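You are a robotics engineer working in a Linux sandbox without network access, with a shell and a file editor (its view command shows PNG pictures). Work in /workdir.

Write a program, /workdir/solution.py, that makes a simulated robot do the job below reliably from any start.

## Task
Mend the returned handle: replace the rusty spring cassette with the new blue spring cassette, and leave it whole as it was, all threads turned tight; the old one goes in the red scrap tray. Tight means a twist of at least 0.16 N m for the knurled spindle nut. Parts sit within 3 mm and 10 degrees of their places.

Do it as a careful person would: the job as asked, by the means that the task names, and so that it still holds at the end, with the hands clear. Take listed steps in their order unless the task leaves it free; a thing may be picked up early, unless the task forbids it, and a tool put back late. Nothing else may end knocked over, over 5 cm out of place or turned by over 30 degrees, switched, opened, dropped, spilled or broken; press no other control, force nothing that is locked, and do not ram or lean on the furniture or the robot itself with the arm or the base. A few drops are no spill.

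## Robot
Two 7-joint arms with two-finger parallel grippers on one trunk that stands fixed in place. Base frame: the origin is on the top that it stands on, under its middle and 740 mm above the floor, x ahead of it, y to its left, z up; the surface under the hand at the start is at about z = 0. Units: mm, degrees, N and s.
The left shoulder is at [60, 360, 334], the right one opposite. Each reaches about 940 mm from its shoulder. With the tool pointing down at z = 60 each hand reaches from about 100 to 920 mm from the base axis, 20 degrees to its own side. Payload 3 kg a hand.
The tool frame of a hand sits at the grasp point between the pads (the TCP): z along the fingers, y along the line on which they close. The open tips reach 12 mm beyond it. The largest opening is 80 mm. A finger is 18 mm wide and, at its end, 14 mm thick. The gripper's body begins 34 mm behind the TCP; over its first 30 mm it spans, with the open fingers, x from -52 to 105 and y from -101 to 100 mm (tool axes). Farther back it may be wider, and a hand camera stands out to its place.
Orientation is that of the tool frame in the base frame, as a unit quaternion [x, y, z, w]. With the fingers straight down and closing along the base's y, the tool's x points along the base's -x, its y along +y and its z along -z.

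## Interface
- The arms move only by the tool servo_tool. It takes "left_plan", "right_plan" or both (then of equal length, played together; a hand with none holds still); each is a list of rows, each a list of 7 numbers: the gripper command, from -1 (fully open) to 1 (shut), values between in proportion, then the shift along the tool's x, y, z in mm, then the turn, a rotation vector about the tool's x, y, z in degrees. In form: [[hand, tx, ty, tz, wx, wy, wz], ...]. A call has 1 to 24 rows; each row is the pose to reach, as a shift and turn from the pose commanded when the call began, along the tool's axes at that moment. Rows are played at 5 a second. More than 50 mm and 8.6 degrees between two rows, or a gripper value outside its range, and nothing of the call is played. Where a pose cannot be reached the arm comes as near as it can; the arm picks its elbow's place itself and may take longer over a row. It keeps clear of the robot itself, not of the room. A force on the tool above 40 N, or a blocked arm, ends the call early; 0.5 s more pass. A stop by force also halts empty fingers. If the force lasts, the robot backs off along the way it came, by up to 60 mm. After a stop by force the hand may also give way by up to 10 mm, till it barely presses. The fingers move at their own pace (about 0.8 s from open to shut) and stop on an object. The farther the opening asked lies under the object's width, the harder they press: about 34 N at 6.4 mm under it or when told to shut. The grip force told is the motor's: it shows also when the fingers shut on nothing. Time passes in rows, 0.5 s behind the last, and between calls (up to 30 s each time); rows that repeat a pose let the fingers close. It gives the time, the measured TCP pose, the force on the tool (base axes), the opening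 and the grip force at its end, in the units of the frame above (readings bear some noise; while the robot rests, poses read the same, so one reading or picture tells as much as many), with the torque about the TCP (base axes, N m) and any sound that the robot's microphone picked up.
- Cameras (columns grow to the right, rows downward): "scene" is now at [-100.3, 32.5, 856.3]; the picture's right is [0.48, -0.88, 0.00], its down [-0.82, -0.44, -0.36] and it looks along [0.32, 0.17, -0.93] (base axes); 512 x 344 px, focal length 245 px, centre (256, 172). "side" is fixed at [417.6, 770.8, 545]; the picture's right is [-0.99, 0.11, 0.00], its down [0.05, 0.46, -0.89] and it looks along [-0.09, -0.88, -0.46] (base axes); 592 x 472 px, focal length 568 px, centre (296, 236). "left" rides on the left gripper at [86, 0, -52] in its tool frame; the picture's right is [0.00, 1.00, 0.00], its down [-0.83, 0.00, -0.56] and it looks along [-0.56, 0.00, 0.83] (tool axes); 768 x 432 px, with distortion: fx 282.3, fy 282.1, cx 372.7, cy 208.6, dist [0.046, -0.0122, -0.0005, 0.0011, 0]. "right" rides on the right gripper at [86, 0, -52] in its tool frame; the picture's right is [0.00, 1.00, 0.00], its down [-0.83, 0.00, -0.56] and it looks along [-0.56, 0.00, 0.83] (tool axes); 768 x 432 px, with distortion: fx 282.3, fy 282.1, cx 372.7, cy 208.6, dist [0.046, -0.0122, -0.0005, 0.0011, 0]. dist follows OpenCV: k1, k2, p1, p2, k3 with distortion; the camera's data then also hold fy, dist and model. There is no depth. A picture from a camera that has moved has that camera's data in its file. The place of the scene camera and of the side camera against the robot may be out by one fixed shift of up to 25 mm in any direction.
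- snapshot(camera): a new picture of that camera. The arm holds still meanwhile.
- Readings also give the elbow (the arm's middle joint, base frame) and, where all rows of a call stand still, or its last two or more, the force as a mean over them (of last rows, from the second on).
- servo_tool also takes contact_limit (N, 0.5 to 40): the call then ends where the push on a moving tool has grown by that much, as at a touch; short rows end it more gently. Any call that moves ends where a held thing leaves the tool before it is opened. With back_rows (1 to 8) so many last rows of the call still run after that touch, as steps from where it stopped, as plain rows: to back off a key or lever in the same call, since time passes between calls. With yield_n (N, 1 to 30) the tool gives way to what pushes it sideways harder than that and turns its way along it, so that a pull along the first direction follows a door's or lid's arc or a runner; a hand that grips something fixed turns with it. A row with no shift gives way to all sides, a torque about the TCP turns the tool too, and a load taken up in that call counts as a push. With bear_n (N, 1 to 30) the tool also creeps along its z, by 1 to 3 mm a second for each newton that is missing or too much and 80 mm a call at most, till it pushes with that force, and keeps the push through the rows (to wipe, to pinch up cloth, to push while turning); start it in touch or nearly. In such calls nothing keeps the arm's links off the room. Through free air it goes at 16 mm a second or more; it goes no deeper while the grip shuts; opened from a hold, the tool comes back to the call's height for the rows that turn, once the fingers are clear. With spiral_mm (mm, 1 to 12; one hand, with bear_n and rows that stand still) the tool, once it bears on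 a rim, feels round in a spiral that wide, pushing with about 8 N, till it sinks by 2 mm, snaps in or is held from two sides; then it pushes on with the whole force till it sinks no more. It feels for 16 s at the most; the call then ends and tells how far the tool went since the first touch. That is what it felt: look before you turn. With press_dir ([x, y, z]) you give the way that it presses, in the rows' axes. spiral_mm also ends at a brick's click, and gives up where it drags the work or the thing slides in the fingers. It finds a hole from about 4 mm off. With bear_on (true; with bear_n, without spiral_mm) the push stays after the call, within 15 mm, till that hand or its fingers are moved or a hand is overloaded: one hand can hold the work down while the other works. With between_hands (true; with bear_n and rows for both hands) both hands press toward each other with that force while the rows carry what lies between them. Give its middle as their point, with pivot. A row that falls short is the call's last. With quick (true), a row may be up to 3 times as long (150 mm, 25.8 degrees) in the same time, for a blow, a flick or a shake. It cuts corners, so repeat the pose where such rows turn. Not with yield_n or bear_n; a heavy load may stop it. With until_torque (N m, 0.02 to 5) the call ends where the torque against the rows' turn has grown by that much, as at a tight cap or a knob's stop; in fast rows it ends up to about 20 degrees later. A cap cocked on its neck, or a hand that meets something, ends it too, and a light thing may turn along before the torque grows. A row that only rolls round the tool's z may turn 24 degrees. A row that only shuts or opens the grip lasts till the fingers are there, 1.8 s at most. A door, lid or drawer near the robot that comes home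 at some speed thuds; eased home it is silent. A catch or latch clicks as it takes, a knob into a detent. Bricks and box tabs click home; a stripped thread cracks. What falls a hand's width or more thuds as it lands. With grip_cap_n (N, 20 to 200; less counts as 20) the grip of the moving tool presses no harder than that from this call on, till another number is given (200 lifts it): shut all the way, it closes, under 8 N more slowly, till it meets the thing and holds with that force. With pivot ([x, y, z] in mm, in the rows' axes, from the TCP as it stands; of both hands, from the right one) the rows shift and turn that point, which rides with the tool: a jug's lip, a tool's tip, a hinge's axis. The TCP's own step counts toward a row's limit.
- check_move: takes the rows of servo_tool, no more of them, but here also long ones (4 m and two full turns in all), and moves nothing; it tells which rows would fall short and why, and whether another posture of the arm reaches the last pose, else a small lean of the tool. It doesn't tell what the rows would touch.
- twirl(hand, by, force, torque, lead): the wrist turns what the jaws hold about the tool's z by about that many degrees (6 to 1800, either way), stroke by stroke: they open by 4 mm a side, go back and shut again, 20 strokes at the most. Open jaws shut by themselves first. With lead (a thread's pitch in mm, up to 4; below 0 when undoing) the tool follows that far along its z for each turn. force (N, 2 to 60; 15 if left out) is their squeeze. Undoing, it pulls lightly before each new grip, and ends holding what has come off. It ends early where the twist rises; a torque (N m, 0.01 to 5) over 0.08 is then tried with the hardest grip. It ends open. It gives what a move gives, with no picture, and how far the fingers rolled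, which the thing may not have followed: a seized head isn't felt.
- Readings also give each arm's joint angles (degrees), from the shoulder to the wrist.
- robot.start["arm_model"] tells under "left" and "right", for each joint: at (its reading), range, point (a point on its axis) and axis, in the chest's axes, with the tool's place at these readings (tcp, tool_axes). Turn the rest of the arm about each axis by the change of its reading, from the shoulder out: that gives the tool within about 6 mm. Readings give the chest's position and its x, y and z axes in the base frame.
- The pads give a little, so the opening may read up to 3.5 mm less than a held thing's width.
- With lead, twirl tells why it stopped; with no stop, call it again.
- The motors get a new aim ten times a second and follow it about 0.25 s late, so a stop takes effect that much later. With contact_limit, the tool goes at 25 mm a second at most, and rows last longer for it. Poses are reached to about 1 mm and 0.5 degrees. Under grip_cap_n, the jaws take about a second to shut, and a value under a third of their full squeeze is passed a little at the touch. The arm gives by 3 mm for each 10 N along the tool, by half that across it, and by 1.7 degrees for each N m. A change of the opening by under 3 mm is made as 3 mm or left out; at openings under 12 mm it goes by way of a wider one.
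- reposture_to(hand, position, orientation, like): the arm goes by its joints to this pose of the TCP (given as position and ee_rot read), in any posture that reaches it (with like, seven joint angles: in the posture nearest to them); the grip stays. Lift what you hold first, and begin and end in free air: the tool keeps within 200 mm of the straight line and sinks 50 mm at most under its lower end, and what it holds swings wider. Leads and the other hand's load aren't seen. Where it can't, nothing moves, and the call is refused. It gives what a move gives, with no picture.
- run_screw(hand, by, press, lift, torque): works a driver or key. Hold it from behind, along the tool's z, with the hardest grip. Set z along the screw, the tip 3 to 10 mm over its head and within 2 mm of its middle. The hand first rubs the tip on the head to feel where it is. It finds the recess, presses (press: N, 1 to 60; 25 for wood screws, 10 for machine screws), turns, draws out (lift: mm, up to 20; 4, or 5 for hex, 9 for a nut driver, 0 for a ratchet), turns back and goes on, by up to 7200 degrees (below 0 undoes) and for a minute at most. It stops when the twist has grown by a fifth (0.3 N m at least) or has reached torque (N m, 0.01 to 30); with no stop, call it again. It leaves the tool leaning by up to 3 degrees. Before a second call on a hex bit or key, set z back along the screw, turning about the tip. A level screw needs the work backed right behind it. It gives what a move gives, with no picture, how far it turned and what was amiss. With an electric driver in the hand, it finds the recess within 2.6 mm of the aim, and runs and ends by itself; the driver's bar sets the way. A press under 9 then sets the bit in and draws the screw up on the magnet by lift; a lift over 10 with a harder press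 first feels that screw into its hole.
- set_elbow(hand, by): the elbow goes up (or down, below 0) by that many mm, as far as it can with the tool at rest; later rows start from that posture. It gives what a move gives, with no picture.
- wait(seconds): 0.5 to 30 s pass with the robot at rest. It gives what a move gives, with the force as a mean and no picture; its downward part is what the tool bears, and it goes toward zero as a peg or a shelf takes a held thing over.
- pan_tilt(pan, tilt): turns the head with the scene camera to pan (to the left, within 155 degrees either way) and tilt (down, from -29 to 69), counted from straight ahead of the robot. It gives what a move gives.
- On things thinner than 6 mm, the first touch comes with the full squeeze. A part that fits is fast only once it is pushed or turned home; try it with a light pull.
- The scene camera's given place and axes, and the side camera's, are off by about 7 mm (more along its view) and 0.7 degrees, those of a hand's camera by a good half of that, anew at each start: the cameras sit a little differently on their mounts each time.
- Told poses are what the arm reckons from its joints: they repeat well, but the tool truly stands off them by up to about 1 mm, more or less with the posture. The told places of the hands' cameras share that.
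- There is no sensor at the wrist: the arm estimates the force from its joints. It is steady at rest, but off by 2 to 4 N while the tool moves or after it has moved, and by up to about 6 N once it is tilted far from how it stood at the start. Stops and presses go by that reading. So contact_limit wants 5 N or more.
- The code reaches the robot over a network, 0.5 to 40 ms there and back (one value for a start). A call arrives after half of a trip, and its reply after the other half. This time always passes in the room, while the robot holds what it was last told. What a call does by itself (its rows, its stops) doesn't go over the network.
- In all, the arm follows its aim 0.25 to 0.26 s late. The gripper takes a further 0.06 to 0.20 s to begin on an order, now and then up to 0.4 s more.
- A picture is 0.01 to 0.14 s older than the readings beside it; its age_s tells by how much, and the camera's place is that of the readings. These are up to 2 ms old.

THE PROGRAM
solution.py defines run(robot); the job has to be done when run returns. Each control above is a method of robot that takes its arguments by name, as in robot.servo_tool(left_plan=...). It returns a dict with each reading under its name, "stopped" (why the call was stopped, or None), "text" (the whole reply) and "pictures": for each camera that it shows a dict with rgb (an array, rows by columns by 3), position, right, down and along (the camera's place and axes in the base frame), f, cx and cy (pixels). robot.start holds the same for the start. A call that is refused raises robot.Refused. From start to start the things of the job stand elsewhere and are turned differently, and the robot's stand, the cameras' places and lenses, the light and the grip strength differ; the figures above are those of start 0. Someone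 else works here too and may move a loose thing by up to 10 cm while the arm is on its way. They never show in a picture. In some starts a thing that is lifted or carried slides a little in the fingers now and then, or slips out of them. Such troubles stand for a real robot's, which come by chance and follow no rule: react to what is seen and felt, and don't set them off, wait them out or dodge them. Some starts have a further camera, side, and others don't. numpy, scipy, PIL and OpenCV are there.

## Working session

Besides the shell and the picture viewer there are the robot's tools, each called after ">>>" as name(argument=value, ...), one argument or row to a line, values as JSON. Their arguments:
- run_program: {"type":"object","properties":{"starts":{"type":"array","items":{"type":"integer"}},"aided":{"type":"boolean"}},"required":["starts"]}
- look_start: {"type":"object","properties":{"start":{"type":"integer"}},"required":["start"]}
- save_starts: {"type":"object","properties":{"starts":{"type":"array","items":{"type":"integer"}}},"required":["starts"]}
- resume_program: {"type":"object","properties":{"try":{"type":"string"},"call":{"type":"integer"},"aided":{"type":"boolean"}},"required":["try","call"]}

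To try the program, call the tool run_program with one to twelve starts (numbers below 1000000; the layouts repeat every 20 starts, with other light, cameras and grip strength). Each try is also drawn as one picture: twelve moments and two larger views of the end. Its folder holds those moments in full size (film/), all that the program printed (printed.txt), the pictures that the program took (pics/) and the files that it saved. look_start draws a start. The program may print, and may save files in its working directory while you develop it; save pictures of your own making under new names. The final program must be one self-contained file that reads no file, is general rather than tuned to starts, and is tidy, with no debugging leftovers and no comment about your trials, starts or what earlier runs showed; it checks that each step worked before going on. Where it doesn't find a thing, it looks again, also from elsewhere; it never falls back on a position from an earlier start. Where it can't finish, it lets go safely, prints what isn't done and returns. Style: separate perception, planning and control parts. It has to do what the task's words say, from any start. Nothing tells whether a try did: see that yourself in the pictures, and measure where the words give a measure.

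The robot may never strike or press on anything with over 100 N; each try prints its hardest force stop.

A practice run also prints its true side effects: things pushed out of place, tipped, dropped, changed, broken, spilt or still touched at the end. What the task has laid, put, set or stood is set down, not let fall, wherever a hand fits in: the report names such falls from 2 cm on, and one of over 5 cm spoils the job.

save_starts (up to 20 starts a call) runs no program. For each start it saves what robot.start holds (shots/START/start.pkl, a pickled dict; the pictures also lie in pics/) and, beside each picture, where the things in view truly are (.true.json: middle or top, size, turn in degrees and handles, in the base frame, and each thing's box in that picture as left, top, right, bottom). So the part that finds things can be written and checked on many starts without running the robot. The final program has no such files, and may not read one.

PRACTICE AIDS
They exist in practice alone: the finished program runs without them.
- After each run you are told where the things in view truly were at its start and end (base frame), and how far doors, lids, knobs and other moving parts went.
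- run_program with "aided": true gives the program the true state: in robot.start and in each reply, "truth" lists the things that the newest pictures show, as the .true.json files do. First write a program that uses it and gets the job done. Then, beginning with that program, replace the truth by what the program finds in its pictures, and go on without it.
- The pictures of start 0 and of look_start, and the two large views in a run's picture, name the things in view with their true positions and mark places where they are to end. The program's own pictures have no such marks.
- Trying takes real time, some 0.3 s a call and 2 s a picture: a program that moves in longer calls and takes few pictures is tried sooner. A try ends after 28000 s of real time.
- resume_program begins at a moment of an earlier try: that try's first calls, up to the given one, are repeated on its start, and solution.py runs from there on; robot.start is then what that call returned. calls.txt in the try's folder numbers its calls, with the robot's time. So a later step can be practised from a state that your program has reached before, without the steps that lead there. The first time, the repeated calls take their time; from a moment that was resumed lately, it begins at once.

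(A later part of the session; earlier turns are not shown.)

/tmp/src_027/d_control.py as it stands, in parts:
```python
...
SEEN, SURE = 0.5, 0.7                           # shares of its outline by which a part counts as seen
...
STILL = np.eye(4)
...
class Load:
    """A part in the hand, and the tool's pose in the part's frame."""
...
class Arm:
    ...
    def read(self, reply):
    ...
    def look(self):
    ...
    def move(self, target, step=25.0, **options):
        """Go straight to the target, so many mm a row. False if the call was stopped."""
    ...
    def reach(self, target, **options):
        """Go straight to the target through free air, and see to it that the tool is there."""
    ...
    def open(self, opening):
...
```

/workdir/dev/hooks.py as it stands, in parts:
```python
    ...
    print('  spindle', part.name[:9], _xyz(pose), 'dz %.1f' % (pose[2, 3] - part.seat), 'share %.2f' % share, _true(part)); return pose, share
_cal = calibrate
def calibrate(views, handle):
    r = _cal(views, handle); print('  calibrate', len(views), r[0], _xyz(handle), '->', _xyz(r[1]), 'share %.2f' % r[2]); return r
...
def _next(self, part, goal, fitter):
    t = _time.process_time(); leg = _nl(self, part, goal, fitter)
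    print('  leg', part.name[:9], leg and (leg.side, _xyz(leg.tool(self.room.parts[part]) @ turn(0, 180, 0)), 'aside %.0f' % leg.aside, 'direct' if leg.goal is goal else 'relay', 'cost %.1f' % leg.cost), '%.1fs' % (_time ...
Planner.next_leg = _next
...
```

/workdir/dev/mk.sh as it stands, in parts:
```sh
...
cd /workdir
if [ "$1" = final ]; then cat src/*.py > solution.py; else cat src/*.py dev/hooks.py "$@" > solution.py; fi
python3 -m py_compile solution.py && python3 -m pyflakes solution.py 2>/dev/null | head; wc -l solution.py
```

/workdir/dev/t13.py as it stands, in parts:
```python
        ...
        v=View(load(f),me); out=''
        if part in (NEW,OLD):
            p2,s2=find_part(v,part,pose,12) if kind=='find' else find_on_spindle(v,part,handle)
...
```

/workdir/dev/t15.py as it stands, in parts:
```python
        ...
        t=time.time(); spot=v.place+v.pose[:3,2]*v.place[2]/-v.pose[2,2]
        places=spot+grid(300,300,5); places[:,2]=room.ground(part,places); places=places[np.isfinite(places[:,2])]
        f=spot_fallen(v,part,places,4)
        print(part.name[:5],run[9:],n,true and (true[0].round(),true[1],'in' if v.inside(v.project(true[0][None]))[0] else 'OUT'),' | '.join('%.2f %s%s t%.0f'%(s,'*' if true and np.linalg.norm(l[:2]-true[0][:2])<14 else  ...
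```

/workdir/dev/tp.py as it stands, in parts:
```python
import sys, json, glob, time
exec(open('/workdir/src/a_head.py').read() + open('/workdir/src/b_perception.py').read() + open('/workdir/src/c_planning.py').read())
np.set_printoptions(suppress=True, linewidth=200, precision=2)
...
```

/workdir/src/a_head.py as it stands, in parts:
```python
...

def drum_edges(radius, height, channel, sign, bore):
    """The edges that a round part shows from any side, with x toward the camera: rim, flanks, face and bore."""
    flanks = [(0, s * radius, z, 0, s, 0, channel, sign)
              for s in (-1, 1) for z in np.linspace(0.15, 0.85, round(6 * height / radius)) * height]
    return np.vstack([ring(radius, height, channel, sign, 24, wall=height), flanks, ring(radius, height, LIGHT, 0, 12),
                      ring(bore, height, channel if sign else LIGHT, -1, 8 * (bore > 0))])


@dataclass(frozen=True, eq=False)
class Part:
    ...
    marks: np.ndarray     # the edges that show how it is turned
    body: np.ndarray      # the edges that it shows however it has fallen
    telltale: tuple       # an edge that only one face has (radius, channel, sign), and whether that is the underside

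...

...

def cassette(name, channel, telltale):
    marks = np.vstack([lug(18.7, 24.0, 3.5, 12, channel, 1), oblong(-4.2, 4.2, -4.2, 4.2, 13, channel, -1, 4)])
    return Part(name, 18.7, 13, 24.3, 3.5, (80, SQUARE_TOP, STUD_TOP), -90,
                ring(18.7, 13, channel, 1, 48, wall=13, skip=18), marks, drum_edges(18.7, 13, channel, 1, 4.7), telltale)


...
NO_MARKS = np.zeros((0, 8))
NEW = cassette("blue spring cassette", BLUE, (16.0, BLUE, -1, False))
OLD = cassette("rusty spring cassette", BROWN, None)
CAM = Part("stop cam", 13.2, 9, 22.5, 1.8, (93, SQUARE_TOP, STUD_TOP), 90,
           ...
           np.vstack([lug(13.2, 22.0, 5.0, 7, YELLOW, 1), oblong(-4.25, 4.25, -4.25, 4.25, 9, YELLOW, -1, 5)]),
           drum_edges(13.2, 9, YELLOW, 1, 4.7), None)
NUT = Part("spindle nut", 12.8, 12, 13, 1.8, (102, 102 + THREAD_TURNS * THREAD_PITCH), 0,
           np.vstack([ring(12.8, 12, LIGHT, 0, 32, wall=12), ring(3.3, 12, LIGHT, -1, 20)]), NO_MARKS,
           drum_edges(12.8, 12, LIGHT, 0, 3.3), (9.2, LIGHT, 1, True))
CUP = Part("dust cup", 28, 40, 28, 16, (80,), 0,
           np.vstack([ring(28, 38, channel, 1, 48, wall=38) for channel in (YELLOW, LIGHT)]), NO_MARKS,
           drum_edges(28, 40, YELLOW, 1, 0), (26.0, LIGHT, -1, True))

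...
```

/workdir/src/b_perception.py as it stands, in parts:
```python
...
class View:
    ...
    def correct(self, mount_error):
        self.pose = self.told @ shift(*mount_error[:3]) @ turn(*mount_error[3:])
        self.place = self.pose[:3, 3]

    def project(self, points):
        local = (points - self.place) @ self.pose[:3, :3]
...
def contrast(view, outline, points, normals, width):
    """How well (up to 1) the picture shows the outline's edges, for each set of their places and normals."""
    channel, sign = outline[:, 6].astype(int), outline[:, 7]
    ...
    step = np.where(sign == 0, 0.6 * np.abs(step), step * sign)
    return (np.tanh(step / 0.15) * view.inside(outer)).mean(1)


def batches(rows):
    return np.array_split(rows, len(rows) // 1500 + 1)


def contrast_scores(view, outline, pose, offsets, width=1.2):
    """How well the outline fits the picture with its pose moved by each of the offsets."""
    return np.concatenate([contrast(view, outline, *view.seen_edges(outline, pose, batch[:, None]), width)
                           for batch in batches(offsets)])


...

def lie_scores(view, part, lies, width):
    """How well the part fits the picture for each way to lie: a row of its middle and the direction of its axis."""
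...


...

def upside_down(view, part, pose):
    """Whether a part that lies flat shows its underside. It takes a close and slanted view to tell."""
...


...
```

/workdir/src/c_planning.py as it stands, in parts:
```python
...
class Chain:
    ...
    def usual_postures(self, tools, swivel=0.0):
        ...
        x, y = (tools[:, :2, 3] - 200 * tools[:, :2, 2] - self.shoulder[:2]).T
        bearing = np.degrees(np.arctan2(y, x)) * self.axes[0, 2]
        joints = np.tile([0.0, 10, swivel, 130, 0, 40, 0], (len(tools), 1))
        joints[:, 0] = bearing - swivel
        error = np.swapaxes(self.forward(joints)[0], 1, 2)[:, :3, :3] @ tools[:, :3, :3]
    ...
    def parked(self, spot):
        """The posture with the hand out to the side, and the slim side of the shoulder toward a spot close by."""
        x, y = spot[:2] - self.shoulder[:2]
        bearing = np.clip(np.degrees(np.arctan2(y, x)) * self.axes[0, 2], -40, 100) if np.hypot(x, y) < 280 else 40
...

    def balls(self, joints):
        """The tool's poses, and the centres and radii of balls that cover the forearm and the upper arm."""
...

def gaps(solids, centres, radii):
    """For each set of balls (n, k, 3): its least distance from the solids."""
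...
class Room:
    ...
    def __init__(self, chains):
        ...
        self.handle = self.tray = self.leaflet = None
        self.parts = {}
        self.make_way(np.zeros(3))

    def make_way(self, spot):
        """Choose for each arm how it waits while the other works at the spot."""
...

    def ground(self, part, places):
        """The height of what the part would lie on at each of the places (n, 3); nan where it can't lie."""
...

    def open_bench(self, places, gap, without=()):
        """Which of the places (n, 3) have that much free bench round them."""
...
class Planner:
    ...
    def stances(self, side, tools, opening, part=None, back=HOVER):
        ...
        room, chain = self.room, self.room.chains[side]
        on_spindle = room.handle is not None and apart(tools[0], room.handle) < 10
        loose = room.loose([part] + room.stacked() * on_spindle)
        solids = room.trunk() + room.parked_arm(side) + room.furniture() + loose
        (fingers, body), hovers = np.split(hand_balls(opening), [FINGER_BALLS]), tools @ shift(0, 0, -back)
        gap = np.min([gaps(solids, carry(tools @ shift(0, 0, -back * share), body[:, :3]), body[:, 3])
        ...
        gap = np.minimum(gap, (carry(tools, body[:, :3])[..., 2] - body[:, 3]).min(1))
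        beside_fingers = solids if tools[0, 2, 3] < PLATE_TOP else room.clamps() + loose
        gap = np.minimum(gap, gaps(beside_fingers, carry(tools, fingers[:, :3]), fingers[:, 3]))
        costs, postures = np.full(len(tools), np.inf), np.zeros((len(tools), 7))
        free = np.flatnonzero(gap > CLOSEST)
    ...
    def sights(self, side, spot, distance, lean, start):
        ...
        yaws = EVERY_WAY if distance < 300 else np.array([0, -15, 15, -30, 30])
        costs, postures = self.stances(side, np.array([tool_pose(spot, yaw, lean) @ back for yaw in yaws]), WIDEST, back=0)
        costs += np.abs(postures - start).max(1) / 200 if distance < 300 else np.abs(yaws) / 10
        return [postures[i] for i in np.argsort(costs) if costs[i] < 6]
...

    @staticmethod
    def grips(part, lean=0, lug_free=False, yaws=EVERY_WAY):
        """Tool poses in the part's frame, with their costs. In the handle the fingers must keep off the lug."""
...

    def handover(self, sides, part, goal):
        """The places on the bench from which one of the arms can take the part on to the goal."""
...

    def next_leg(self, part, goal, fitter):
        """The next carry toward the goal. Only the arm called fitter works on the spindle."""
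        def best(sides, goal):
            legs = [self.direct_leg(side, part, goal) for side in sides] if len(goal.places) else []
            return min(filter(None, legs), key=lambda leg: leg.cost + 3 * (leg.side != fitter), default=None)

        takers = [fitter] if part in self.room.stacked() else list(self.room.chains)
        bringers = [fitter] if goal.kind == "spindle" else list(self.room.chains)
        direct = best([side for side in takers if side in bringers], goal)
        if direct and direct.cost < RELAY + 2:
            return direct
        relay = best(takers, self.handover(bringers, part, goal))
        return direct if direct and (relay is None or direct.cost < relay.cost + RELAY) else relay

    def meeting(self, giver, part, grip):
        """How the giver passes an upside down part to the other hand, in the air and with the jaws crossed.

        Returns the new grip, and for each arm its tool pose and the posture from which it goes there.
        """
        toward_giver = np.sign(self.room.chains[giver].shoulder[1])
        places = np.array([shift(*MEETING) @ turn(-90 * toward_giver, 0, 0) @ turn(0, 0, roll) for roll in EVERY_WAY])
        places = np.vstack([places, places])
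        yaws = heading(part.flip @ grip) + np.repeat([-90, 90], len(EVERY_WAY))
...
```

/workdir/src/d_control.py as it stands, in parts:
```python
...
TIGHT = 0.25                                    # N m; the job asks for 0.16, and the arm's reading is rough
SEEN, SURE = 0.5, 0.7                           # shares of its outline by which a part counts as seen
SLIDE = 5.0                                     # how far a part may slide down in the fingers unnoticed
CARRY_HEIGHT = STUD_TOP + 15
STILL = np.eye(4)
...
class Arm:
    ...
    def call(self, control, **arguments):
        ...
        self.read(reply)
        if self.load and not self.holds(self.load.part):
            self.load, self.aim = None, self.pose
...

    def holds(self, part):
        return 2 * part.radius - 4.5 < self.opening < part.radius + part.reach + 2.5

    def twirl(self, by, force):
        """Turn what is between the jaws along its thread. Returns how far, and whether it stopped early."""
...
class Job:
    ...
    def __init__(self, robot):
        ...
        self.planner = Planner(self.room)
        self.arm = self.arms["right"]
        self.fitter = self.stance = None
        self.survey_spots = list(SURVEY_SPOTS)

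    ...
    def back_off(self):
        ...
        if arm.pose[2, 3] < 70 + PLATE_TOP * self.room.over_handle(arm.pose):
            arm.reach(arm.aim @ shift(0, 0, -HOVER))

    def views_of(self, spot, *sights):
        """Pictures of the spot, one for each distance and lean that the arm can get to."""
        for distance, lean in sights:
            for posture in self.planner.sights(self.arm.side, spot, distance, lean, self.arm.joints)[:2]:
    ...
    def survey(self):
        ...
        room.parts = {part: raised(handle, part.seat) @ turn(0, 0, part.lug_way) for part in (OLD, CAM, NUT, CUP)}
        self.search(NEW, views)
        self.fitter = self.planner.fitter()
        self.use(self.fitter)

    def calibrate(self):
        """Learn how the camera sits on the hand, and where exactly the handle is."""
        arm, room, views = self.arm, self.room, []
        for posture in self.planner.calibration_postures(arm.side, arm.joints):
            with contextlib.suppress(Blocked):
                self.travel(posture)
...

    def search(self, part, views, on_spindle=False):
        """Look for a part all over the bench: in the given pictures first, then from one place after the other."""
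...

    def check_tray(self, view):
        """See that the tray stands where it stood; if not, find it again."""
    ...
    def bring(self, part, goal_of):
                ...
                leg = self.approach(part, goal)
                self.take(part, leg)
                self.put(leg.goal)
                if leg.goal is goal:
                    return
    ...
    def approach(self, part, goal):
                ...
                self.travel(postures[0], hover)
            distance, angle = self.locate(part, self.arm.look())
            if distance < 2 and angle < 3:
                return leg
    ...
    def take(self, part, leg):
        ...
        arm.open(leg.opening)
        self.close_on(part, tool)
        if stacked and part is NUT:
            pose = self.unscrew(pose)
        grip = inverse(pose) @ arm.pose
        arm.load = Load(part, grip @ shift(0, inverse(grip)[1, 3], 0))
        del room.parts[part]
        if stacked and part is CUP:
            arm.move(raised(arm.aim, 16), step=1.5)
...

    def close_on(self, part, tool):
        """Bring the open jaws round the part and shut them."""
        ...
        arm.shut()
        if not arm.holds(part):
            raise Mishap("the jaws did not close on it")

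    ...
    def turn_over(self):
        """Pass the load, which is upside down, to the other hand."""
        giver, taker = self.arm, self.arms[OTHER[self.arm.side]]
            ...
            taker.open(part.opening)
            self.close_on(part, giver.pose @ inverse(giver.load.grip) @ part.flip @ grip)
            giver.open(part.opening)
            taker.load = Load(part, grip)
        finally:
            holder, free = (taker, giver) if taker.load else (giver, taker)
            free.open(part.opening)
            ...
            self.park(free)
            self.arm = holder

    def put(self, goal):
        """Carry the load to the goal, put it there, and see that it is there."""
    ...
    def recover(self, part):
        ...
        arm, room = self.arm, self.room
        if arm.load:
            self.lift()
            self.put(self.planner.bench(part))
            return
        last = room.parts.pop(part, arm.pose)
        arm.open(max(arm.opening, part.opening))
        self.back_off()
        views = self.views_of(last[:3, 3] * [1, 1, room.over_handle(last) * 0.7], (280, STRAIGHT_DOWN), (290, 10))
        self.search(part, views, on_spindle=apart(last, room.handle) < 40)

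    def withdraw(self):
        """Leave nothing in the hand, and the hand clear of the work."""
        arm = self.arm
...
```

```bash
cd /workdir; python3 - <<'E'
p='src/a_head.py'; s=open(p).read()
old=s[s.index('def drum_edges'):s.index('@dataclass(frozen=True, eq=False)')]
new='''def drum_edges(radius, height, channel, sign, bore):
    """The edges that a round part shows from any side, with x toward the camera: its contour, and those on its face."""
    flanks = [(0, s * radius, z, 0, s, 0, channel, sign) for s in (-1, 1) for z in np.linspace(0.15, 0.85, 5) * height]
    return (np.vstack([ring(radius, height, channel, sign, 24, wall=height), flanks]),
            np.vstack([ring(radius, height, LIGHT, 0, 7, skip=110) * [-1, 1, 1, -1, 1, 1, 1, 1],
                       ring(bore, height, channel if sign else LIGHT, -1, 12 * (bore > 0))]))


'''
s=s.replace(old,new)
s=s.replace('''    body: np.ndarray      # the edges that it shows however it has fallen
''','''    body: tuple           # the edges that it shows however it has fallen
    tint: tuple           # the range of its hue (red is 0, yellow 90) and that of its saturation
''')
s=s.replace("def cassette(name, channel, telltale):","def cassette(name, channel, tint, telltale):")
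s=s.replace("marks, drum_edges(18.7, 13, channel, 1, 4.7), telltale)","marks,\n                drum_edges(18.7, 13, channel, 1, 4.7), tint, telltale)")
s=s.replace('BLUE, (16.0, BLUE, -1, False))','BLUE, (-140, -90, 0.12, 9), (16.0, BLUE, -1, False))')
s=s.replace('BROWN, None)','BROWN, (9, 45, 0.14, 9), None)')
s=s.replace('drum_edges(13.2, 9, YELLOW, 1, 4.7), None)','drum_edges(13.2, 9, YELLOW, 1, 4.7), (45, 85, 0.2, 9), None)')
s=s.replace('drum_edges(12.8, 12, LIGHT, 0, 3.3), (9.2','drum_edges(12.8, 12, LIGHT, 0, 3.3), (-180, 180, 0, 0.3), (9.2')
s=s.replace('drum_edges(28, 40, YELLOW, 1, 0), (26.0','drum_edges(28, 40, YELLOW, 1, 0), (35, 95, 0.04, 0.2), (26.0')
open(p,'w').write(s)

p='src/b_perception.py'; s=open(p).read()
s=s.replace('''    """How well (up to 1) the picture shows the outline's edges, for each set of their places and normals."""''','''    """How well (up to 1) the picture shows each of the outline's edges, for sets of their places and normals."""''')
s=s.replace("    return (np.tanh(step / 0.15) * view.inside(outer)).mean(1)","    return np.tanh(step / 0.15) * view.inside(outer)")
s=s.replace("batch[:, None]), width)\n","batch[:, None]), width).mean(1)\n")
old=s[s.index('def lie_scores'):s.index('def upside_down')]
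new='''def tinted(view, part, points):
    """Which of the points are in the picture and have the part's colour there."""
    pixels = view.project(points)
    seen = view.inside(pixels)
    u, v = (pixels * seen[:, None]).round().astype(int).T
    r, g, b = cv2.GaussianBlur(view.rgb, (0, 0), 4 / view.pixel_size(view.aim))[v, u].T
    hue, saturation = np.degrees(np.arctan2(g - b, r - g)), np.hypot(g - b, r - g) / ((r + g + b) / 3 + 0.1)
    least_hue, most_hue, least, most = part.tint
    return seen & (least_hue <= hue) & (hue <= most_hue) & (least <= saturation) & (saturation <= most)


def lie_scores(view, part, lies, width):
    """How well the part fits the picture for each way to lie: a row of its middle and the direction of its axis.

    Half of the score is that of the worst of the four sides, so that a bar or a corner won't pass for the part.
    """
    edges, on_face = np.vstack(part.body), np.repeat([False, True], [len(some) for some in part.body])
    middles, axes = lies[:, None, :3], lies[:, None, 3:]
    rays = unit(view.place - middles)
    squareness = (rays * axes).sum(-1, keepdims=True)
    z = np.where(squareness < 0, -axes, axes)
    y = unit(np.cross(z, rays))
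    turned = np.concatenate([np.cross(y, z), y, z], axis=1)
    points, normals = middles + (edges[:, :3] - [0, 0, part.height / 2]) @ turned, edges[:, 3:5] @ turned[:, :2]
    points -= ((((view.place - points) * normals).sum(-1) > 0) * edges[:, 5])[..., None] * z
    outward = unit((np.abs(squareness) + 0.05) * normals - (normals * rays).sum(-1, keepdims=True) * z)
    values = contrast(view, edges, points, outward, width)
    weights = np.where(on_face, np.minimum(1, 2 * np.abs(squareness[..., 0])), 1)
    ways = outward @ np.concatenate([y, -y, np.cross(y, rays), np.cross(rays, y)], axis=1).swapaxes(1, 2)
    sides = np.maximum(ways, 0) ** 4 * ~on_face[:, None]
    return ((values * weights).sum(1) / weights.sum(1) + ((values[..., None] * sides).sum(1) / sides.sum(1)).min(1)) / 2


def mean_lie_scores(views, part, lies, width):
    return np.concatenate([np.mean([lie_scores(view, part, batch, width) for view in views], axis=0)
                           for batch in batches(lies)])


def refine_lie(views, part, lies):
    """Vary the best of the ways to lie ever more finely. Returns the one that fits best, and its score."""
    chance = np.random.default_rng(0)
    spread = np.array([0.4, 0.4, 0.4 if len(views) > 1 else 0.1, 0.05, 0.05, 0.05])
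    for width in (3.0, 2.5, 2.0, 1.6, 1.3, 1.0, 0.8, 0.8):
        scores = mean_lie_scores(views, part, lies, width)
        best = lies[np.argsort(-scores)[:40]]
        lies = np.repeat(best, 20, axis=0) + chance.normal(size=(20 * len(best), 6)) * width * spread
        lies = np.vstack([best, np.c_[lies[:, :3], unit(lies[:, 3:])]])
    return best[0], scores.max()


def find_fallen(views, part, places):
    """How the part may lie, flat, leaning or on its side, at any of the places: a few lies, the best scores first."""
    places = places[tinted(views[0], part, places + [0, 0, part.middle_height(0.9)])]
    if not len(places):
        return []
    axes = [(turn(0, 0, yaw) @ turn(0, slope, 0))[:3, 2]
            for slope, yaws in ((0, [0]), (45, range(0, 360, 45)), (90, range(0, 180, 30))) for yaw in yaws]
    lies = np.vstack([np.c_[places + [0, 0, part.middle_height(axis[2])], np.tile(axis, (len(places), 1))]
                      for axis in axes])
    middles = peaks(lies[:, :3], mean_lie_scores(views, part, lies, 3.0), 5, 15)
    found = [refine_lie(views, part, lies[np.linalg.norm(lies[:, :3] - middle, axis=1) < 10]) for middle in middles]
    return sorted(found, key=lambda lie_and_score: -lie_and_score[1])


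'''
s=s.replace(old,new)
s=s.replace('''        self.place = self.pose[:3, 3]
''','''        self.place = self.pose[:3, 3]
        self.aim = self.place - self.pose[:3, 2] * self.place[2] / min(self.pose[2, 2], -0.3)
''')
open(p,'w').write(s)

p='src/c_planning.py'; s=open(p).read()
s=s.replace('''def gaps(solids''','''def top(solid):
    into, half, rounding = solid
    return inverse(into)[2, 3] + half[-1] + rounding


def gaps(solids''')
s=s.replace('''        self.parts = {}
''','''        self.parts = {}
        self.fallen = set()             # parts that lie askew or on other things
        self.upside_down = set()        # these have the poses that they seem to have
''')
old=s[s.index("    def ground(self, part, places):"):s.index("    def open_bench")]
new='''    def ground(self, places):
        """The height of what a part would lie on at each of the places (n, 3); nan where it can't lie."""
        heights = np.where(self.open_bench(places, 2, list(self.parts)), 0.0, np.nan)
        for pose, half, height in ((self.tray, (50, 70), TRAY_FLOOR), (self.handle, (58, 153), HOLDER_FOOT),
                                   (self.handle, (34, 120), PLATE_TOP)):
            heights[(np.abs(carry(inverse(pose), places)[:, :2]) < half).all(1)] = height
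        return heights

    def resting_places(self, spot):
        """The places round the spot where a fallen part may rest, and those on top of the stack."""
        places = grid(300, 300, 5) + spot
        places[:, 2] = self.ground(places)
        stack = [grid(25, 25, 5) + self.handle[:3, 3] + [0, 0, height] for height in range(87, 116, 7)]
        return np.vstack([places[np.isfinite(places[:, 2])], *stack])

'''
s=s.replace(old,new)
old=s[s.index("        on_spindle = room.handle is not None"):s.index("        (fingers, body), hovers")]
s=s.replace(old,'''        solids = room.trunk() + room.parked_arm(side) + room.furniture() + room.loose([part])
''')
old=s[s.index("        beside_fingers = solids"):s.index("        costs, postures = np.full(len(tools), np.inf)")]
s=s.replace(old,'''        finger_balls = carry(tools, fingers[:, :3])
        tips = (finger_balls[..., 2] - fingers[:, 3]).min()
        gap = np.minimum(gap, gaps([solid for solid in solids if top(solid) > tips - 1], finger_balls, fingers[:, 3]))
''')
old=s[s.index("        costs, postures = self.stances(side, np.array([tool_pose(spot, yaw, lean) @ back"):s.index("        costs += np.abs(postures - start).max(1) / 200 if distance")]
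s=s.replace(old,'''        tools = np.array([tool_pose(spot, yaw, lean) @ back for yaw in yaws])
        costs, postures = self.stances(side, tools, WIDEST, back=0)
        if distance < 300:
            lines = carry(tools, CAMERA_PLACE + np.outer(np.arange(0, distance - 20, 10), CAMERA_AXIS))
            costs += np.clip(10 - gaps(self.room.trunk() + self.room.furniture(), lines, 0), 0, 20) / 6
''')
s=s.replace('''    @staticmethod
    def grips(''','''    def rest(self, part, grip):
        """Places on the bench where the part, however it is held, comes down as nearly flat as the hand allows."""
        pose = min((tool_pose((0, 0, 0), 0, lean) @ inverse(grip) for lean in range(-20, 41, 5)), key=tilt)
        pose = raised(shift(*-part.middle(pose)) @ pose, part.middle_height(pose[2, 2]))
        bench = self.bench(part)
        return Goal(bench.places @ pose, bench.costs + (tilt(pose) / 25) ** 2, "rest")

    @staticmethod
    def grips(''')
s=s.replace('''    def handover(self, sides''','''    def righting_leg(self, side, part):
        """The best way in which the arm lays down a part that leans or stands on its rim; None if it can't.

        The jaws go across its width, so that the hand can tip it; where they don't fit in, across its faces.
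        """
        pose, options = self.room.parts[part], []
        height = part.middle_height(pose[2, 2])
        for yaw, lean in itertools.product((0, 90, 180, 270), range(-30, 61, 10)):
            by_faces = yaw % 180 > 0
            depth = 6 * np.cos(np.radians(lean)) + 9 * np.sin(np.radians(abs(lean)))
            if depth < height - 1 and not (by_faces and tilt(pose) < 75):
                middle = part.middle(pose) + [0, 0, by_faces * part.radius / 2]
                tool = tool_pose(middle, bearing(pose[:3, 2]) + yaw, lean) @ shift(0, 0, -6)
                opening = min(WIDEST, (part.height if by_faces else 2 * part.reach) + 18)
                options.append((self.stances(side, tool[None], opening, part)[0][0], inverse(pose) @ tool, opening))
        best, least = None, np.inf
        for cost, grip, opening in sorted(options, key=lambda option: option[0]):
            goal = self.rest(part, grip)
            if cost + goal.costs.min() < least - 0.5:
                cost += self.best_place(side, part, grip, goal)[0]
                if cost < least:
                    best, least = Leg(side, grip, 0.0, opening, goal, cost), cost
        return best

    def handover(self, sides''')
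old=s[s.index("    def next_leg("):s.index("    def meeting(")]
new='''    def next_leg(self, part, goal, fitter):
        """The next carry toward the goal. Only the arm called fitter works on the spindle."""
        def cheapest(legs):
            return min(filter(None, legs), key=lambda leg: leg.cost + 3 * (leg.side != fitter), default=None)

        def best(sides, goal):
            return cheapest(self.direct_leg(side, part, goal) for side in sides if len(goal.places))

        room = self.room
        takers = [fitter] if part in room.stacked() else list(room.chains)
        bringers = [fitter] if goal.kind == "spindle" else list(room.chains)
        if tilt(room.parts[part]) > 1:
            return cheapest(self.righting_leg(side, part) for side in takers)
        if part in room.upside_down or part in room.fallen and goal.kind == "spindle":
            return best(takers, self.bench(part))
        direct = best([side for side in takers if side in bringers], goal)
        if direct and direct.cost < RELAY + 2:
            return direct
        relay = best(takers, self.handover(bringers, part, goal))
        return direct if direct and (relay is None or direct.cost < relay.cost + RELAY) else relay

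'''
s=s.replace(old,new)
s=s.replace("        bearing = np.degrees(np.arctan2(y, x)) * self.axes[0, 2]\n","        facing = np.degrees(np.arctan2(y, x)) * self.axes[0, 2]\n").replace("joints[:, 0] = bearing - swivel","joints[:, 0] = facing - swivel")
old=s[s.index("        x, y = spot[:2] - self.shoulder[:2]"):s.index("    def balls(self, joints)")]
s=s.replace(old,'''        way = spot[:2] - self.shoulder[:2]
        facing = np.clip(bearing(way) * self.axes[0, 2], -40, 100) if np.linalg.norm(way) < 280 else 40
        return np.array([facing, -10, -50 - facing, 115, 0, 65, 0])

''')
open(p,'w').write(s)

p='src/d_control.py'; s=open(p).read()
s=s.replace("if self.load and not self.holds(self.load.part):","if self.load and not self.holds(self.load.part, self.load.grip):")
old=s[s.index("    def holds(self, part):"):s.index("    def twirl(")]
s=s.replace(old,'''    def holds(self, part, grip=STILL):
        """Whether the jaws are as far apart as the part keeps them, across its width or its faces."""
        least, most = (part.height,) * 2 if abs(grip[2, 1]) > 0.7 else (2 * part.radius, part.radius + part.reach)
        return least - 4.5 < self.opening < most + 2.5

''')
old=s[s.index("        self.search(NEW, views)"):s.index("    def calibrate(self):")]
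s=s.replace(old,'''        self.fitter = self.planner.fitter()
        self.use(self.fitter)
        tries = [find_part(view, NEW, shift(250, 0, 0), 520, lambda places: room.ground(places) == 0) for view in views]
        room.parts[NEW], share = max(tries, key=lambda found: found[1])
        if share < SURE:
            self.search(NEW, [])

''')
old=s[s.index("    def search(self"):s.index("    def check_tray(")]
s=s.replace(old,'''    def search(self, part, views):
        """Look for a part, however it lies: in the given pictures first, then from one place after the other."""
        room, tried = self.room, []
        room.parts.pop(part, None)
        room.fallen.discard(part)
        on_spindle = [find_on_spindle(view, part, room.handle) for view in views]
        if len(views) > 1 and min(share for _, share in on_spindle) > SEEN:
            room.parts[part] = on_spindle[-1][0]
            return
        for views in itertools.chain([views] if views else [], ([view] for view in self.overviews())):
            for lie, score in find_fallen(views, part, room.resting_places(views[0].aim))[:2]:
                if score > LIKELY and all(np.linalg.norm(lie[:3] - middle) > 12 for middle in tried):
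                    tried.append(lie[:3])
                    if self.inspect(part, lie[:3]):
                        return
        raise Trouble(f"the {part.name} is not to be seen")

    def inspect(self, part, middle):
        """Take a close look at what may be the part. If it is, note how it lies."""
        room = self.room
        views = list(self.views_of(middle, (200, STRAIGHT_DOWN), (200, 5), (200, 5)))
        places = np.vstack([grid(16, 16, 4) + middle + [0, 0, rise - part.middle_height(0.9)] for rise in range(-12, 17, 4)])
        lie, score = next(iter(find_fallen(views, part, places) if len(views) > 1 else []), (None, 0))
        if score < FOUND:
            return False
        axis = lie[3:] * np.sign(lie[5])
        slope = np.degrees(np.arccos(axis[2]))
        pose = frame(lie[:3], bearing(axis)) @ turn(0, slope * (slope > 15), 0) @ shift(0, 0, -part.height / 2)
        level = frame((*pose[:2, 3], room.ground(lie[None, :3])[0]))
        if apart(pose, room.handle) < 4:
            level, share = find_on_spindle(views[-1], part, room.handle)
        else:
            level, share = find_part(views[0], part, level, 3) if np.isfinite(level).all() else (pose, 0)
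        if slope < 10 and share > SEEN and abs(level[2, 3] - pose[2, 3]) < 2.5:
            room.parts[part] = level
        else:
            room.parts[part] = pose
            room.fallen.add(part)
        return True

    def locate(self, part, view):
        """Find a part in a close view. Returns by how many mm and degrees it lay off."""
        room, expected, flipped = self.room, self.room.parts[part], False
        if part in room.stacked():
            pose, share = find_on_spindle(view, part, room.handle)
        else:
            pose, share = find_part(view, part, expected, 12)
            if share < SEEN:
                pose, share = find_part(view, part, expected, 120, lambda places: room.ground(places) == places[:, 2])
            flipped = upside_down(view, part, pose) != (part in room.upside_down)
        if share < SEEN - 0.1 * (part is CUP):
            raise Mishap("it is not seen where it should be")
        room.parts[part] = pose
        room.upside_down ^= {part} if flipped else set()
        turned = 180 if flipped else abs(wrap(heading(pose) - heading(expected))) * part.keyed
        return np.linalg.norm((pose - expected)[:3, 3]), turned

''')
s=s.replace('''                self.take(part, leg)
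                self.put(leg.goal)
''','''                self.take(part, leg)
                self.put(self.turn_over() if part in self.room.upside_down else leg.goal)
''')
s=s.replace('''            distance, angle = self.locate(part, self.arm.look())
            if distance < 2''','''            distance, angle = (0, 0) if part in self.room.fallen else self.locate(part, self.arm.look())
            if distance < 2''')
s=s.replace('''        self.close_on(part, tool)
        if stacked''','''        self.close_on(part, tool, leg.grip)
        if stacked''')
s=s.replace('''grip @ shift(0, inverse(grip)[1, 3], 0))
        del room.parts[part]
''','''grip @ shift(0, part.middle(inverse(grip))[1], 0))
        del room.parts[part]
        room.fallen.discard(part)
''')
s=s.replace("    def close_on(self, part, tool):","    def close_on(self, part, tool, grip):")
s=s.replace('''        if not arm.holds(part):
            raise Mishap("the jaws did not close on it")''','''        if not arm.holds(part, grip):
            raise Mishap("the jaws did not close on it")''')
s=s.replace("@ part.flip @ grip)\n            giver.open","@ part.flip @ grip, grip)\n            giver.open")
s=s.replace('''        """Pass the load, which is upside down, to the other hand."""''','''        """Pass the load, which is upside down, to the other hand. Returns where that can set it down."""''')
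s=s.replace('''            taker.load = Load(part, grip)
        finally:''','''            taker.load = Load(part, grip)
            self.room.upside_down.remove(part)
        finally:''')
s=s.replace('''            self.arm = holder
''','''            self.arm = holder
        return self.planner.rest(part, grip)
''')
s=s.replace('''        arm = self.arm
        underside = (arm.pose @ inverse(arm.load.grip))[2, 3]
''','''        arm, balls = self.arm, self.arm.load.balls
        underside = (carry(arm.pose, balls[:, :3])[:, 2] - balls[:, 3]).min()
''')
s=s.replace('''        arm.reach(arm.aim @ shift(0, 0, -HOVER))
        view = arm.look()
''','''        arm.reach(arm.aim @ shift(0, 0, -HOVER))
        if goal.kind == "rest":
            return self.recover(part)
        view = arm.look()
''')
old=s[s.index("        if arm.load:\n            self.lift()"):s.index("    def withdraw(")]
s=s.replace(old,'''        if arm.load:
            self.lift()
            return self.put(self.planner.rest(part, arm.load.grip))
        last = room.parts.pop(part, arm.pose)
        room.upside_down.discard(part)
        arm.open(max(arm.opening, part.opening))
        self.back_off()
        self.use(arm.side)
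        spot = last[:3, 3] * [1, 1, 0] + [0, 0, PLATE_TOP * room.over_handle(last) + 10]
        self.search(part, list(self.views_of(spot, (280, STRAIGHT_DOWN), (280, 10))))

''')
s=s.replace("SEEN, SURE = 0.5, 0.7                           # shares of its outline by which a part counts as seen\n","SEEN, SURE = 0.5, 0.7                           # shares of its outline by which a part counts as seen\nLIKELY, FOUND = 0.2, 0.3                        # the same for the scores of a fallen part\n")
open(p,'w').write(s)
E
sed -i 's/places=spot+grid(300,300,5); places\[:,2\]=room.ground(part,places); places=places\[np.isfinite(places\[:,2\])\]/places=room.resting_places(v.aim)/; s/f=spot_fallen(v,part,places,4)/f=find_fallen([v],part,places)/' dev/t15.py
cat > /tmp/agg.py <<'E'
import sys,re
S={}
for l in sys.stdin:
    if "'in'" not in l: continue
    k=l[:5]; c=re.findall(r'(-?\d\.\d\d) (\*?)\[',l)
    t=[float(s) for s,m in c if m]; f=[float(s) for s,m in c if not m]
    S.setdefault(k,[]).append('%s:%s/%s'%('.'.join(l.split()[1:3]) if k[4]!=' ' or 1 else '',('%.0f'%(100*max(t))) if t else '-',('%.0f'%(100*max(f))) if f else '-'))
for k in S: print(k,' '.join(S[k]))
E
(python3 dev/t15.py '026_start1*' > /tmp/o1 &  python3 dev/t15.py '026_start[2-9]' > /tmp/o2; wait); cat /tmp/o1 /tmp/o2 | python3 /tmp/agg.py; awk '{print $NF}' /tmp/o1 | sort | uniq -c
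```

```text
dust  1.37:35/- 1.48:36/- 11.35:32/- 13.41:32/18 16.32:36/21 16.45:38/- 19.32:38/- 2.44:29/- 2.46:30/12 2.49:31/24 2.52:37/32 2.55:33/24 2.59:26/25 3.38:24/16 4.39:29/- 4.41:35/15 4.44:35/27 4.47:35/9 7.56:32/32 7.59:34/27 7.62:38/- 7.64:29/26 8.41:-/46 8.53:35/-
spind 1.77:83/- 1.79:79/- 1.81:81/- 1.84:-/59 11.64:-/61 13.71:-/61 16.80:-/66 16.82:-/57 16.84:77/70 16.87:-/66 19.64:-/87 3.71:91/89 3.89:-/89 8.87:76/71
stop  13.95:82/90 13.109:90/89 19.91:-/81 19.93:83/96 3.114:-/89 8.112:94/90
rusty 13.153:-/42 13.164:61/- 19.118:58/- 19.122:53/- 19.127:-/- 19.129:46/- 19.131:-/- 3.148:35/- 3.150:45/29 3.152:39/- 3.158:36/28 3.160:50/19 3.162:28/-
blue  13.200:90/- 13.202:91/- 13.210:89/- 13.212:-/12 13.214:92/- 13.227:88/- 13.229:86/- 13.235:89/- 13.238:89/- 13.254:86/- 13.256:85/- 13.259:-/8 13.265:90/- 13.267:-/11 8.220:82/29 8.237:55/- 8.243:77/- 8.245:81/-
     11 0s
     32 1s
     15 3s
      9 4s
```

```bash
cd /workdir; cat /tmp/o1 /tmp/o2 | grep -E "^(stop|spind)" | grep "'in'" | sed 's/array//; s/  */ /g' | cut -c1-150
```

```text
spind 1 77 (([302., -5., 108.]), 0, 'in') 0.83 *[302,-2,107] t3 | 0.80 *[301,-3,101] t9 | 0.78 *[301,-1,120] t3 3s
spind 1 79 (([302., -5., 108.]), 0, 'in') 0.79 *[299,-12,93] t27 | 0.76 *[299,-8,100] t32 | 0.75 *[303,2,128] t64 3s
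spind 1 81 (([302., -5., 108.]), 0, 'in') 0.81 *[302,-17,86] t28 | 0.80 *[301,-13,93] t27 | 0.76 *[300,2,128] t59 3s
spind 1 84 (([302., -5., 108.]), 0, 'in') 0.59 [480,23,15] t32 | 0.58 [342,-125,22] t88 | 0.58 [254,9,20] t63 4s
spind 11 64 (([297., 38., 86.]), 180, 'in') 0.61 [328,239,17] t75 | 0.60 [327,267,17] t79 | 0.57 [327,250,17] t82 3s
spind 13 71 (([300., -52., 86.]), 180, 'in') 0.61 [327,138,16] t76 | 0.60 [328,160,18] t87 | 0.55 [346,14,21] t89 4s
stop 13 95 (([ 306., -159., 86.]), 7, 'in') 0.90 [301,-51,92] t71 | 0.90 [301,-51,93] t72 | 0.82 *[302,-163,92] t11 1s
stop 13 109 (([ 281., -209., 89.]), 0, 'in') 0.90 *[277,-214,85] t12 | 0.89 [301,-51,93] t70 | 0.86 *[278,-213,92] t24 1s
spind 16 80 (([302., 96., 108.]), 0, 'in') 0.66 [330,357,17] t88 | 0.65 [329,344,17] t85 | 0.60 [298,80,127] t89 3s
spind 16 82 (([302., 96., 108.]), 0, 'in') 0.57 [298,77,107] t51 | 0.56 [257,144,21] t79 | 0.55 [257,106,22] t80 3s
spind 16 84 (([302., 96., 108.]), 0, 'in') 0.77 *[297,97,107] t14 | 0.70 [297,78,94] t32 | 0.64 [325,370,16] t78 3s
spind 16 87 (([302., 96., 108.]), 0, 'in') 0.66 [451,-17,13] t86 | 0.63 [524,-535,14] t39 | 0.62 [525,-536,13] t42 4s
spind 19 64 (([300., 89., 86.]), 0, 'in') 0.87 [297,28,94] t42 | 0.86 [297,29,107] t9 | 0.51 [251,162,20] t88 3s
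stop 19 91 (([298., -7., 86.]), 6, 'in') 0.81 [488,162,13] t75 | 0.80 [302,97,93] t69 | 0.80 [302,97,93] t69 1s
stop 19 93 (([298., -7., 86.]), 6, 'in') 0.96 [287,152,21] t52 | 0.83 *[297,-16,85] t25 | 0.78 [304,94,92] t53 1s
spind 3 71 (([301., -67., 114.]), 0, 'in') 0.91 *[301,-70,121] t4 | 0.89 *[301,-70,114] t8 | 0.89 [525,117,13] t78 3s
spind 3 89 (([301., -12., 86.]), 180, 'in') 0.89 [525,105,13] t81 | 0.50 [346,65,20] t86 | 0.50 [416,-268,13] t84 3s
stop 3 114 (([ 303., -111., 86.]), 6, 'in') 0.89 [301,-2,93] t70 | 0.88 [301,-3,94] t70 | 0.80 [438,83,12] t76 1s
spind 8 87 (([260., -23., 86.]), 0, 'in') 0.76 *[254,-20,86] t5 | 0.71 [274,212,17] t81 | 0.71 [278,187,16] t85 4s
stop 8 112 (([256., -70., 98.]), 0, 'in') 0.94 *[251,-71,91] t6 | 0.92 *[251,-71,112] t2 | 0.90 [250,1,92] t80 1s
```

```bash
cd /workdir; cat > dev/t17.py <<'E'
exec(open('/workdir/dev/t15.py').read().split("if __name__")[0])
for r,ns in (('026_start11',[64]),('026_start13',[71]),('026_start3',[89]),('026_start19',[64]),('026_start16',[80,82]),('026_start2',[44,52]),('026_start3',[38])):
    for run,n,part,room,v,true in cases(r):
        if n in ns:
            pl=true[0]*[1,1,1]+grid(10,10,2)-[0,0,part.middle_height(np.cos(np.radians(true[1])))]
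            ok=tinted(v,part,pl+[0,0,part.middle_height(.9)]); L=np.c_[pl+[0,0,part.height/2],np.tile([0,0,1.],(len(pl),1))]
            print(run,n,'tinted %.2f'%ok.mean(),[round(lie_scores(v,part,L,w).max(),2) for w in (3,2,1)],[(l[:3].round(),round(s,2)) for l,s in find_fallen([v],part,pl)[:1]])
E
python3 dev/t17.py
```

```text
026_start11 64 tinted 1.00 [np.float64(0.56), np.float64(0.59), np.float64(0.51)] [(array([302.,  38.,  86.]), np.float64(0.64))]
026_start13 71 tinted 1.00 [np.float64(0.47), np.float64(0.47), np.float64(0.39)] [(array([300., -53.,  85.]), np.float64(0.52))]
026_start3 89 tinted 0.94 [np.float64(0.52), np.float64(0.52), np.float64(0.43)] [(array([300., -15.,  86.]), np.float64(0.59))]
026_start19 64 tinted 0.76 [np.float64(0.5), np.float64(0.53), np.float64(0.47)] [(array([296.,  82.,  86.]), np.float64(0.59))]
026_start16 80 tinted 1.00 [np.float64(0.53), np.float64(0.51), np.float64(0.43)] [(array([299.,  98., 108.]), np.float64(0.62))]
026_start16 82 tinted 0.98 [np.float64(0.39), np.float64(0.38), np.float64(0.35)] [(array([297.,  86., 115.]), np.float64(0.37))]
026_start2 44 tinted 1.00 [np.float64(0.26), np.float64(0.21), np.float64(0.13)] [(array([140., -34.,  28.]), np.float64(0.29))]
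026_start2 52 tinted 1.00 [np.float64(0.29), np.float64(0.2), np.float64(0.18)] [(array([140., -36.,  28.]), np.float64(0.37))]
026_start3 38 tinted 1.00 [np.float64(0.39), np.float64(0.34), np.float64(0.23)] [(array([ 301., -321.,   21.]), np.float64(0.25))]
```

```bash
cd /workdir; cat > dev/t18.py <<'E'
exec(open('/workdir/dev/t15.py').read().split("if __name__")[0])
SC,K,DEEP=map(float,sys.argv[1:4]); which=sys.argv[4].split(',')
def contrast(view, outline, points, normals, width):
    channel, sign = outline[:, 6].astype(int), outline[:, 7]
    across = normals * np.maximum(width, view.pixel_size(points))[..., None]
    px=[view.project(points + k*across) for k in (-DEEP,-1,1)]
    deep,inner,outer=[view.sample(p,channel) for p in px]
    step = inner-outer
    step = np.where(sign == 0, np.abs(step)-K*np.abs(deep-inner), step * sign)
    return np.tanh(step / SC) * view.inside(px[2])
out=[]
for run in sorted(r.split('/')[-1] for r in glob.glob('/workdir/runs/026*')):
    for run,n,part,room,v,true in cases(run):
        if part.name[:4] not in which or not true or not v.inside(v.project(true[0][None]))[0] or (run[9:],n) in (('8',41),('1',84),('16',87)): continue
        ray=unit(true[0]-v.place); off=lambda p: np.linalg.norm(np.cross(p-v.place,ray),axis=-1)
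        pl=room.resting_places(v.aim); near=off(pl+[0,0,part.height/2])<16
        t=[s for l,s in find_fallen([v],part,pl[near]) if off(l[:3])<12]; f=[s for l,s in find_fallen([v],part,pl[~near]) if off(l[:3])>12]
        out.append((max(t,default=0),max(f,default=0)))
a=np.array(out); print(sys.argv[1:],'wins %d/%d'%((a[:,0]>a[:,1]).sum(),len(a)),' '.join('%.0f/%.0f'%tuple(100*x) for x in a))
E
(for v in "0.15 0 3" "0.06 0 3" "0.06 1 3" ; do python3 dev/t18.py $v spin; done) & (for v in "0.1 1 3" "0.06 1 2.2" "0.04 1.5 2.5"; do python3 dev/t18.py $v spin; done); wait;  python3 dev/t18.py 0.06 1 3 dust &  python3 dev/t18.py 0.04 1 3 dust; wait
```

```text
['0.1', '1', '3', 'spin'] wins 10/12 94/62 90/73 90/56 85/49 41/54 81/72 65/53 92/63 42/92 99/53 78/49 97/47
['0.15', '0', '3', 'spin'] wins 7/12 92/85 90/70 91/82 81/79 68/78 73/81 60/75 88/79 75/91 97/95 77/95 92/85
['0.06', '0', '3', 'spin'] wins 8/12 98/97 99/94 100/98 97/97 94/95 91/96 80/94 98/96 95/96 100/99 96/94 100/97
['0.06', '1', '2.2', 'spin'] wins 11/12 97/74 97/79 99/69 95/70 87/65 90/75 77/73 98/77 92/94 100/74 91/72 100/71
['0.06', '1', '3', 'spin'] wins 10/12 96/68 97/77 97/67 95/62 33/56 90/72 70/64 97/72 92/94 100/62 89/63 100/58
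['0.04', '1.5', '2.5', 'spin'] wins 11/12 98/65 99/76 99/58 97/54 31/59 94/76 81/75 99/71 96/95 100/66 94/66 100/64
['0.06', '1', '3', 'dust'] wins 23/23 67/22 68/13 62/14 62/27 68/23 70/19 69/18 62/14 63/26 65/28 72/42 67/34 56/39 49/26 62/16 69/29 71/44 71/24 63/46 67/44 75/28 59/35 68/29
['0.04', '1', '3', 'dust'] wins 23/23 80/27 81/26 75/20 76/33 82/29 81/23 80/25 78/22 79/37 81/38 86/52 83/39 72/47 60/32 79/17 85/37 87/50 86/28 78/61 82/53 89/25 74/35 81/34
```

```bash
cd /workdir; python3 - <<'E'
p='src/b_perception.py'; s=open(p).read()
old=s[s.index('def contrast(view'):s.index('def batches')]
new='''def contrast(view, outline, points, normals, width, plain=0.15):
    """How well (up to 1) the picture shows each of the outline's edges, for sets of their places and normals.

    A step as large as plain counts nearly in full. One that may go either way must stand out from the grain inside.
    """
    channel, sign = outline[:, 6].astype(int), outline[:, 7]
    across = normals * np.maximum(width, view.pixel_size(points))[..., None]
    outside = view.project(points + across)
    inner = view.sample(view.project(points - across), channel)
    step = inner - view.sample(outside, channel)
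    grain = 0 if sign.all() else inner - view.sample(view.project(points - 2.2 * across), channel)
    return np.tanh(np.where(sign == 0, np.abs(step) - np.abs(grain), step * sign) / plain) * view.inside(outside)


'''
s=s.replace(old,new)
s=s.replace("contrast(view, edges, points, outward, width)","contrast(view, edges, points, outward, width, plain=0.05)")
s=s.replace("    places = places[tinted(views[0], part, places + [0, 0, part.middle_height(0.9)])]\n","    places = places[np.mean([tinted(view, part, places + [0, 0, part.middle_height(0.9)]) for view in views], 0) >= 0.5]\n")
open(p,'w').write(s)
p='src/d_control.py'; s=open(p).read()
s=s.replace("LIKELY, FOUND = 0.2, 0.3 ","LIKELY, FOUND = 0.4, 0.5 ")
open(p,'w').write(s)

p='dev/hooks.py'; s=open(p).read()
s=s.replace("_cal = calibrate\n",'''_ff = find_fallen
def find_fallen(views, part, places):
    r = _ff(views, part, places)
    print('  fallen' if len(places) != 648 else '  INSPECT', part.name[:9], len(views), ' | '.join('%.2f (%.0f %.0f %.0f) t%.0f b%.0f' % (sc, *l[:3], np.degrees(np.arccos(abs(l[5]))), bearing(l[3:] * np.sign(l[5]))) for l, sc in r[:3 if len(places) != 648 else 1]), _true(part)); return r
_ud = upside_down
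def upside_down(view, part, pose):
    r = _ud(view, part, pose)
    if r: print('  UPSIDE DOWN', part.name[:9], _true(part))
    return r
_cal = calibrate
''')
s=s.replace("'direct' if leg.goal is goal else 'relay'","'direct' if leg.goal is goal else 'relay' if leg.goal.kind != 'rest' else 'righting, to tilt %.0f' % tilt(leg.goal.places[0])")
open(p,'w').write(s)
E
sed -i "s/if part in (NEW,OLD):/if part in (NEW,OLD,NUT):/" dev/t13.py; python3 dev/t13.py 026 027 | grep ^spind | awk '{print $2,$3,$4,$7,$8,$9,$13}' | paste - - - | column -t | cut -c1-200
cat > dev/e13.py <<'E'

# ---- dev: lay parts on their sides, let the program recover ----
def _exp(robot):
    job = Job(robot); plan = job.planner; room = job.room
    job.survey()
    rng = np.random.default_rng(int(abs(room.handle[:2, 3].sum()) * 1000))
    for part in (CUP, NUT, CAM, OLD, NEW):
        try:
            if part is not NEW: job.bring(part, plan.bench)
            for rep in range(2):
                global LEANS
                keep, LEANS = LEANS, (-20,)
                try: leg = job.approach(part, plan.bench(part))
                except Trouble: LEANS = keep; continue
                LEANS = keep
                job.take(part, leg); arm = job.arm; grip = arm.load.grip
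                for _ in range(60):
                    onplate = part in (NUT, CAM) and rep == 0
                    spot = (room.handle @ shift(rng.uniform(-15, 15), rng.uniform(35, 65) * rng.choice([-1, 1]), 0))[:3, 3] if onplate else room.handle[:3, 3] + [rng.uniform(-170, 170), rng.uniform(-300, 330), 0]
                    g = room.ground(spot[None])[0]
                    if np.isnan(g) or (g > 5) != onplate or (not onplate and g == 0 and not room.open_bench(spot[None], part.reach + 5)[0]): continue
                    tools = np.array([tool_pose(spot + [0, 0, g + (22 if onplate else 36)], y, 60) for y in EVERY_WAY])
                    c, q = plan.stances(arm.side, tools, part.opening, part)
                    if c.min() < 6: break
                else:
                    job.put(plan.bench(part)); continue
                i = c.argmin()
                job.travel(q[i], tools[i] @ shift(0, 0, -HOVER)); arm.move(tools[i], step=10, contact_limit=8)
                arm.open(part.opening); print('DROP', part.name, 'rel', (spot - room.handle[:3, 3]).round())
                job.recover(part)
                job.bring(part, plan.bench)
                print('RECOVERED', part.name, _true(part))
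        except Trouble as m:
            print('Stopped', m); room.parts.pop(part, None); job.withdraw()
            if part in (NUT, CAM): continue
    job.withdraw()
_run = _exp
E
dev/mk.sh dev/e13.py
```

```text
1821 solution.pybash: column: command not found
```

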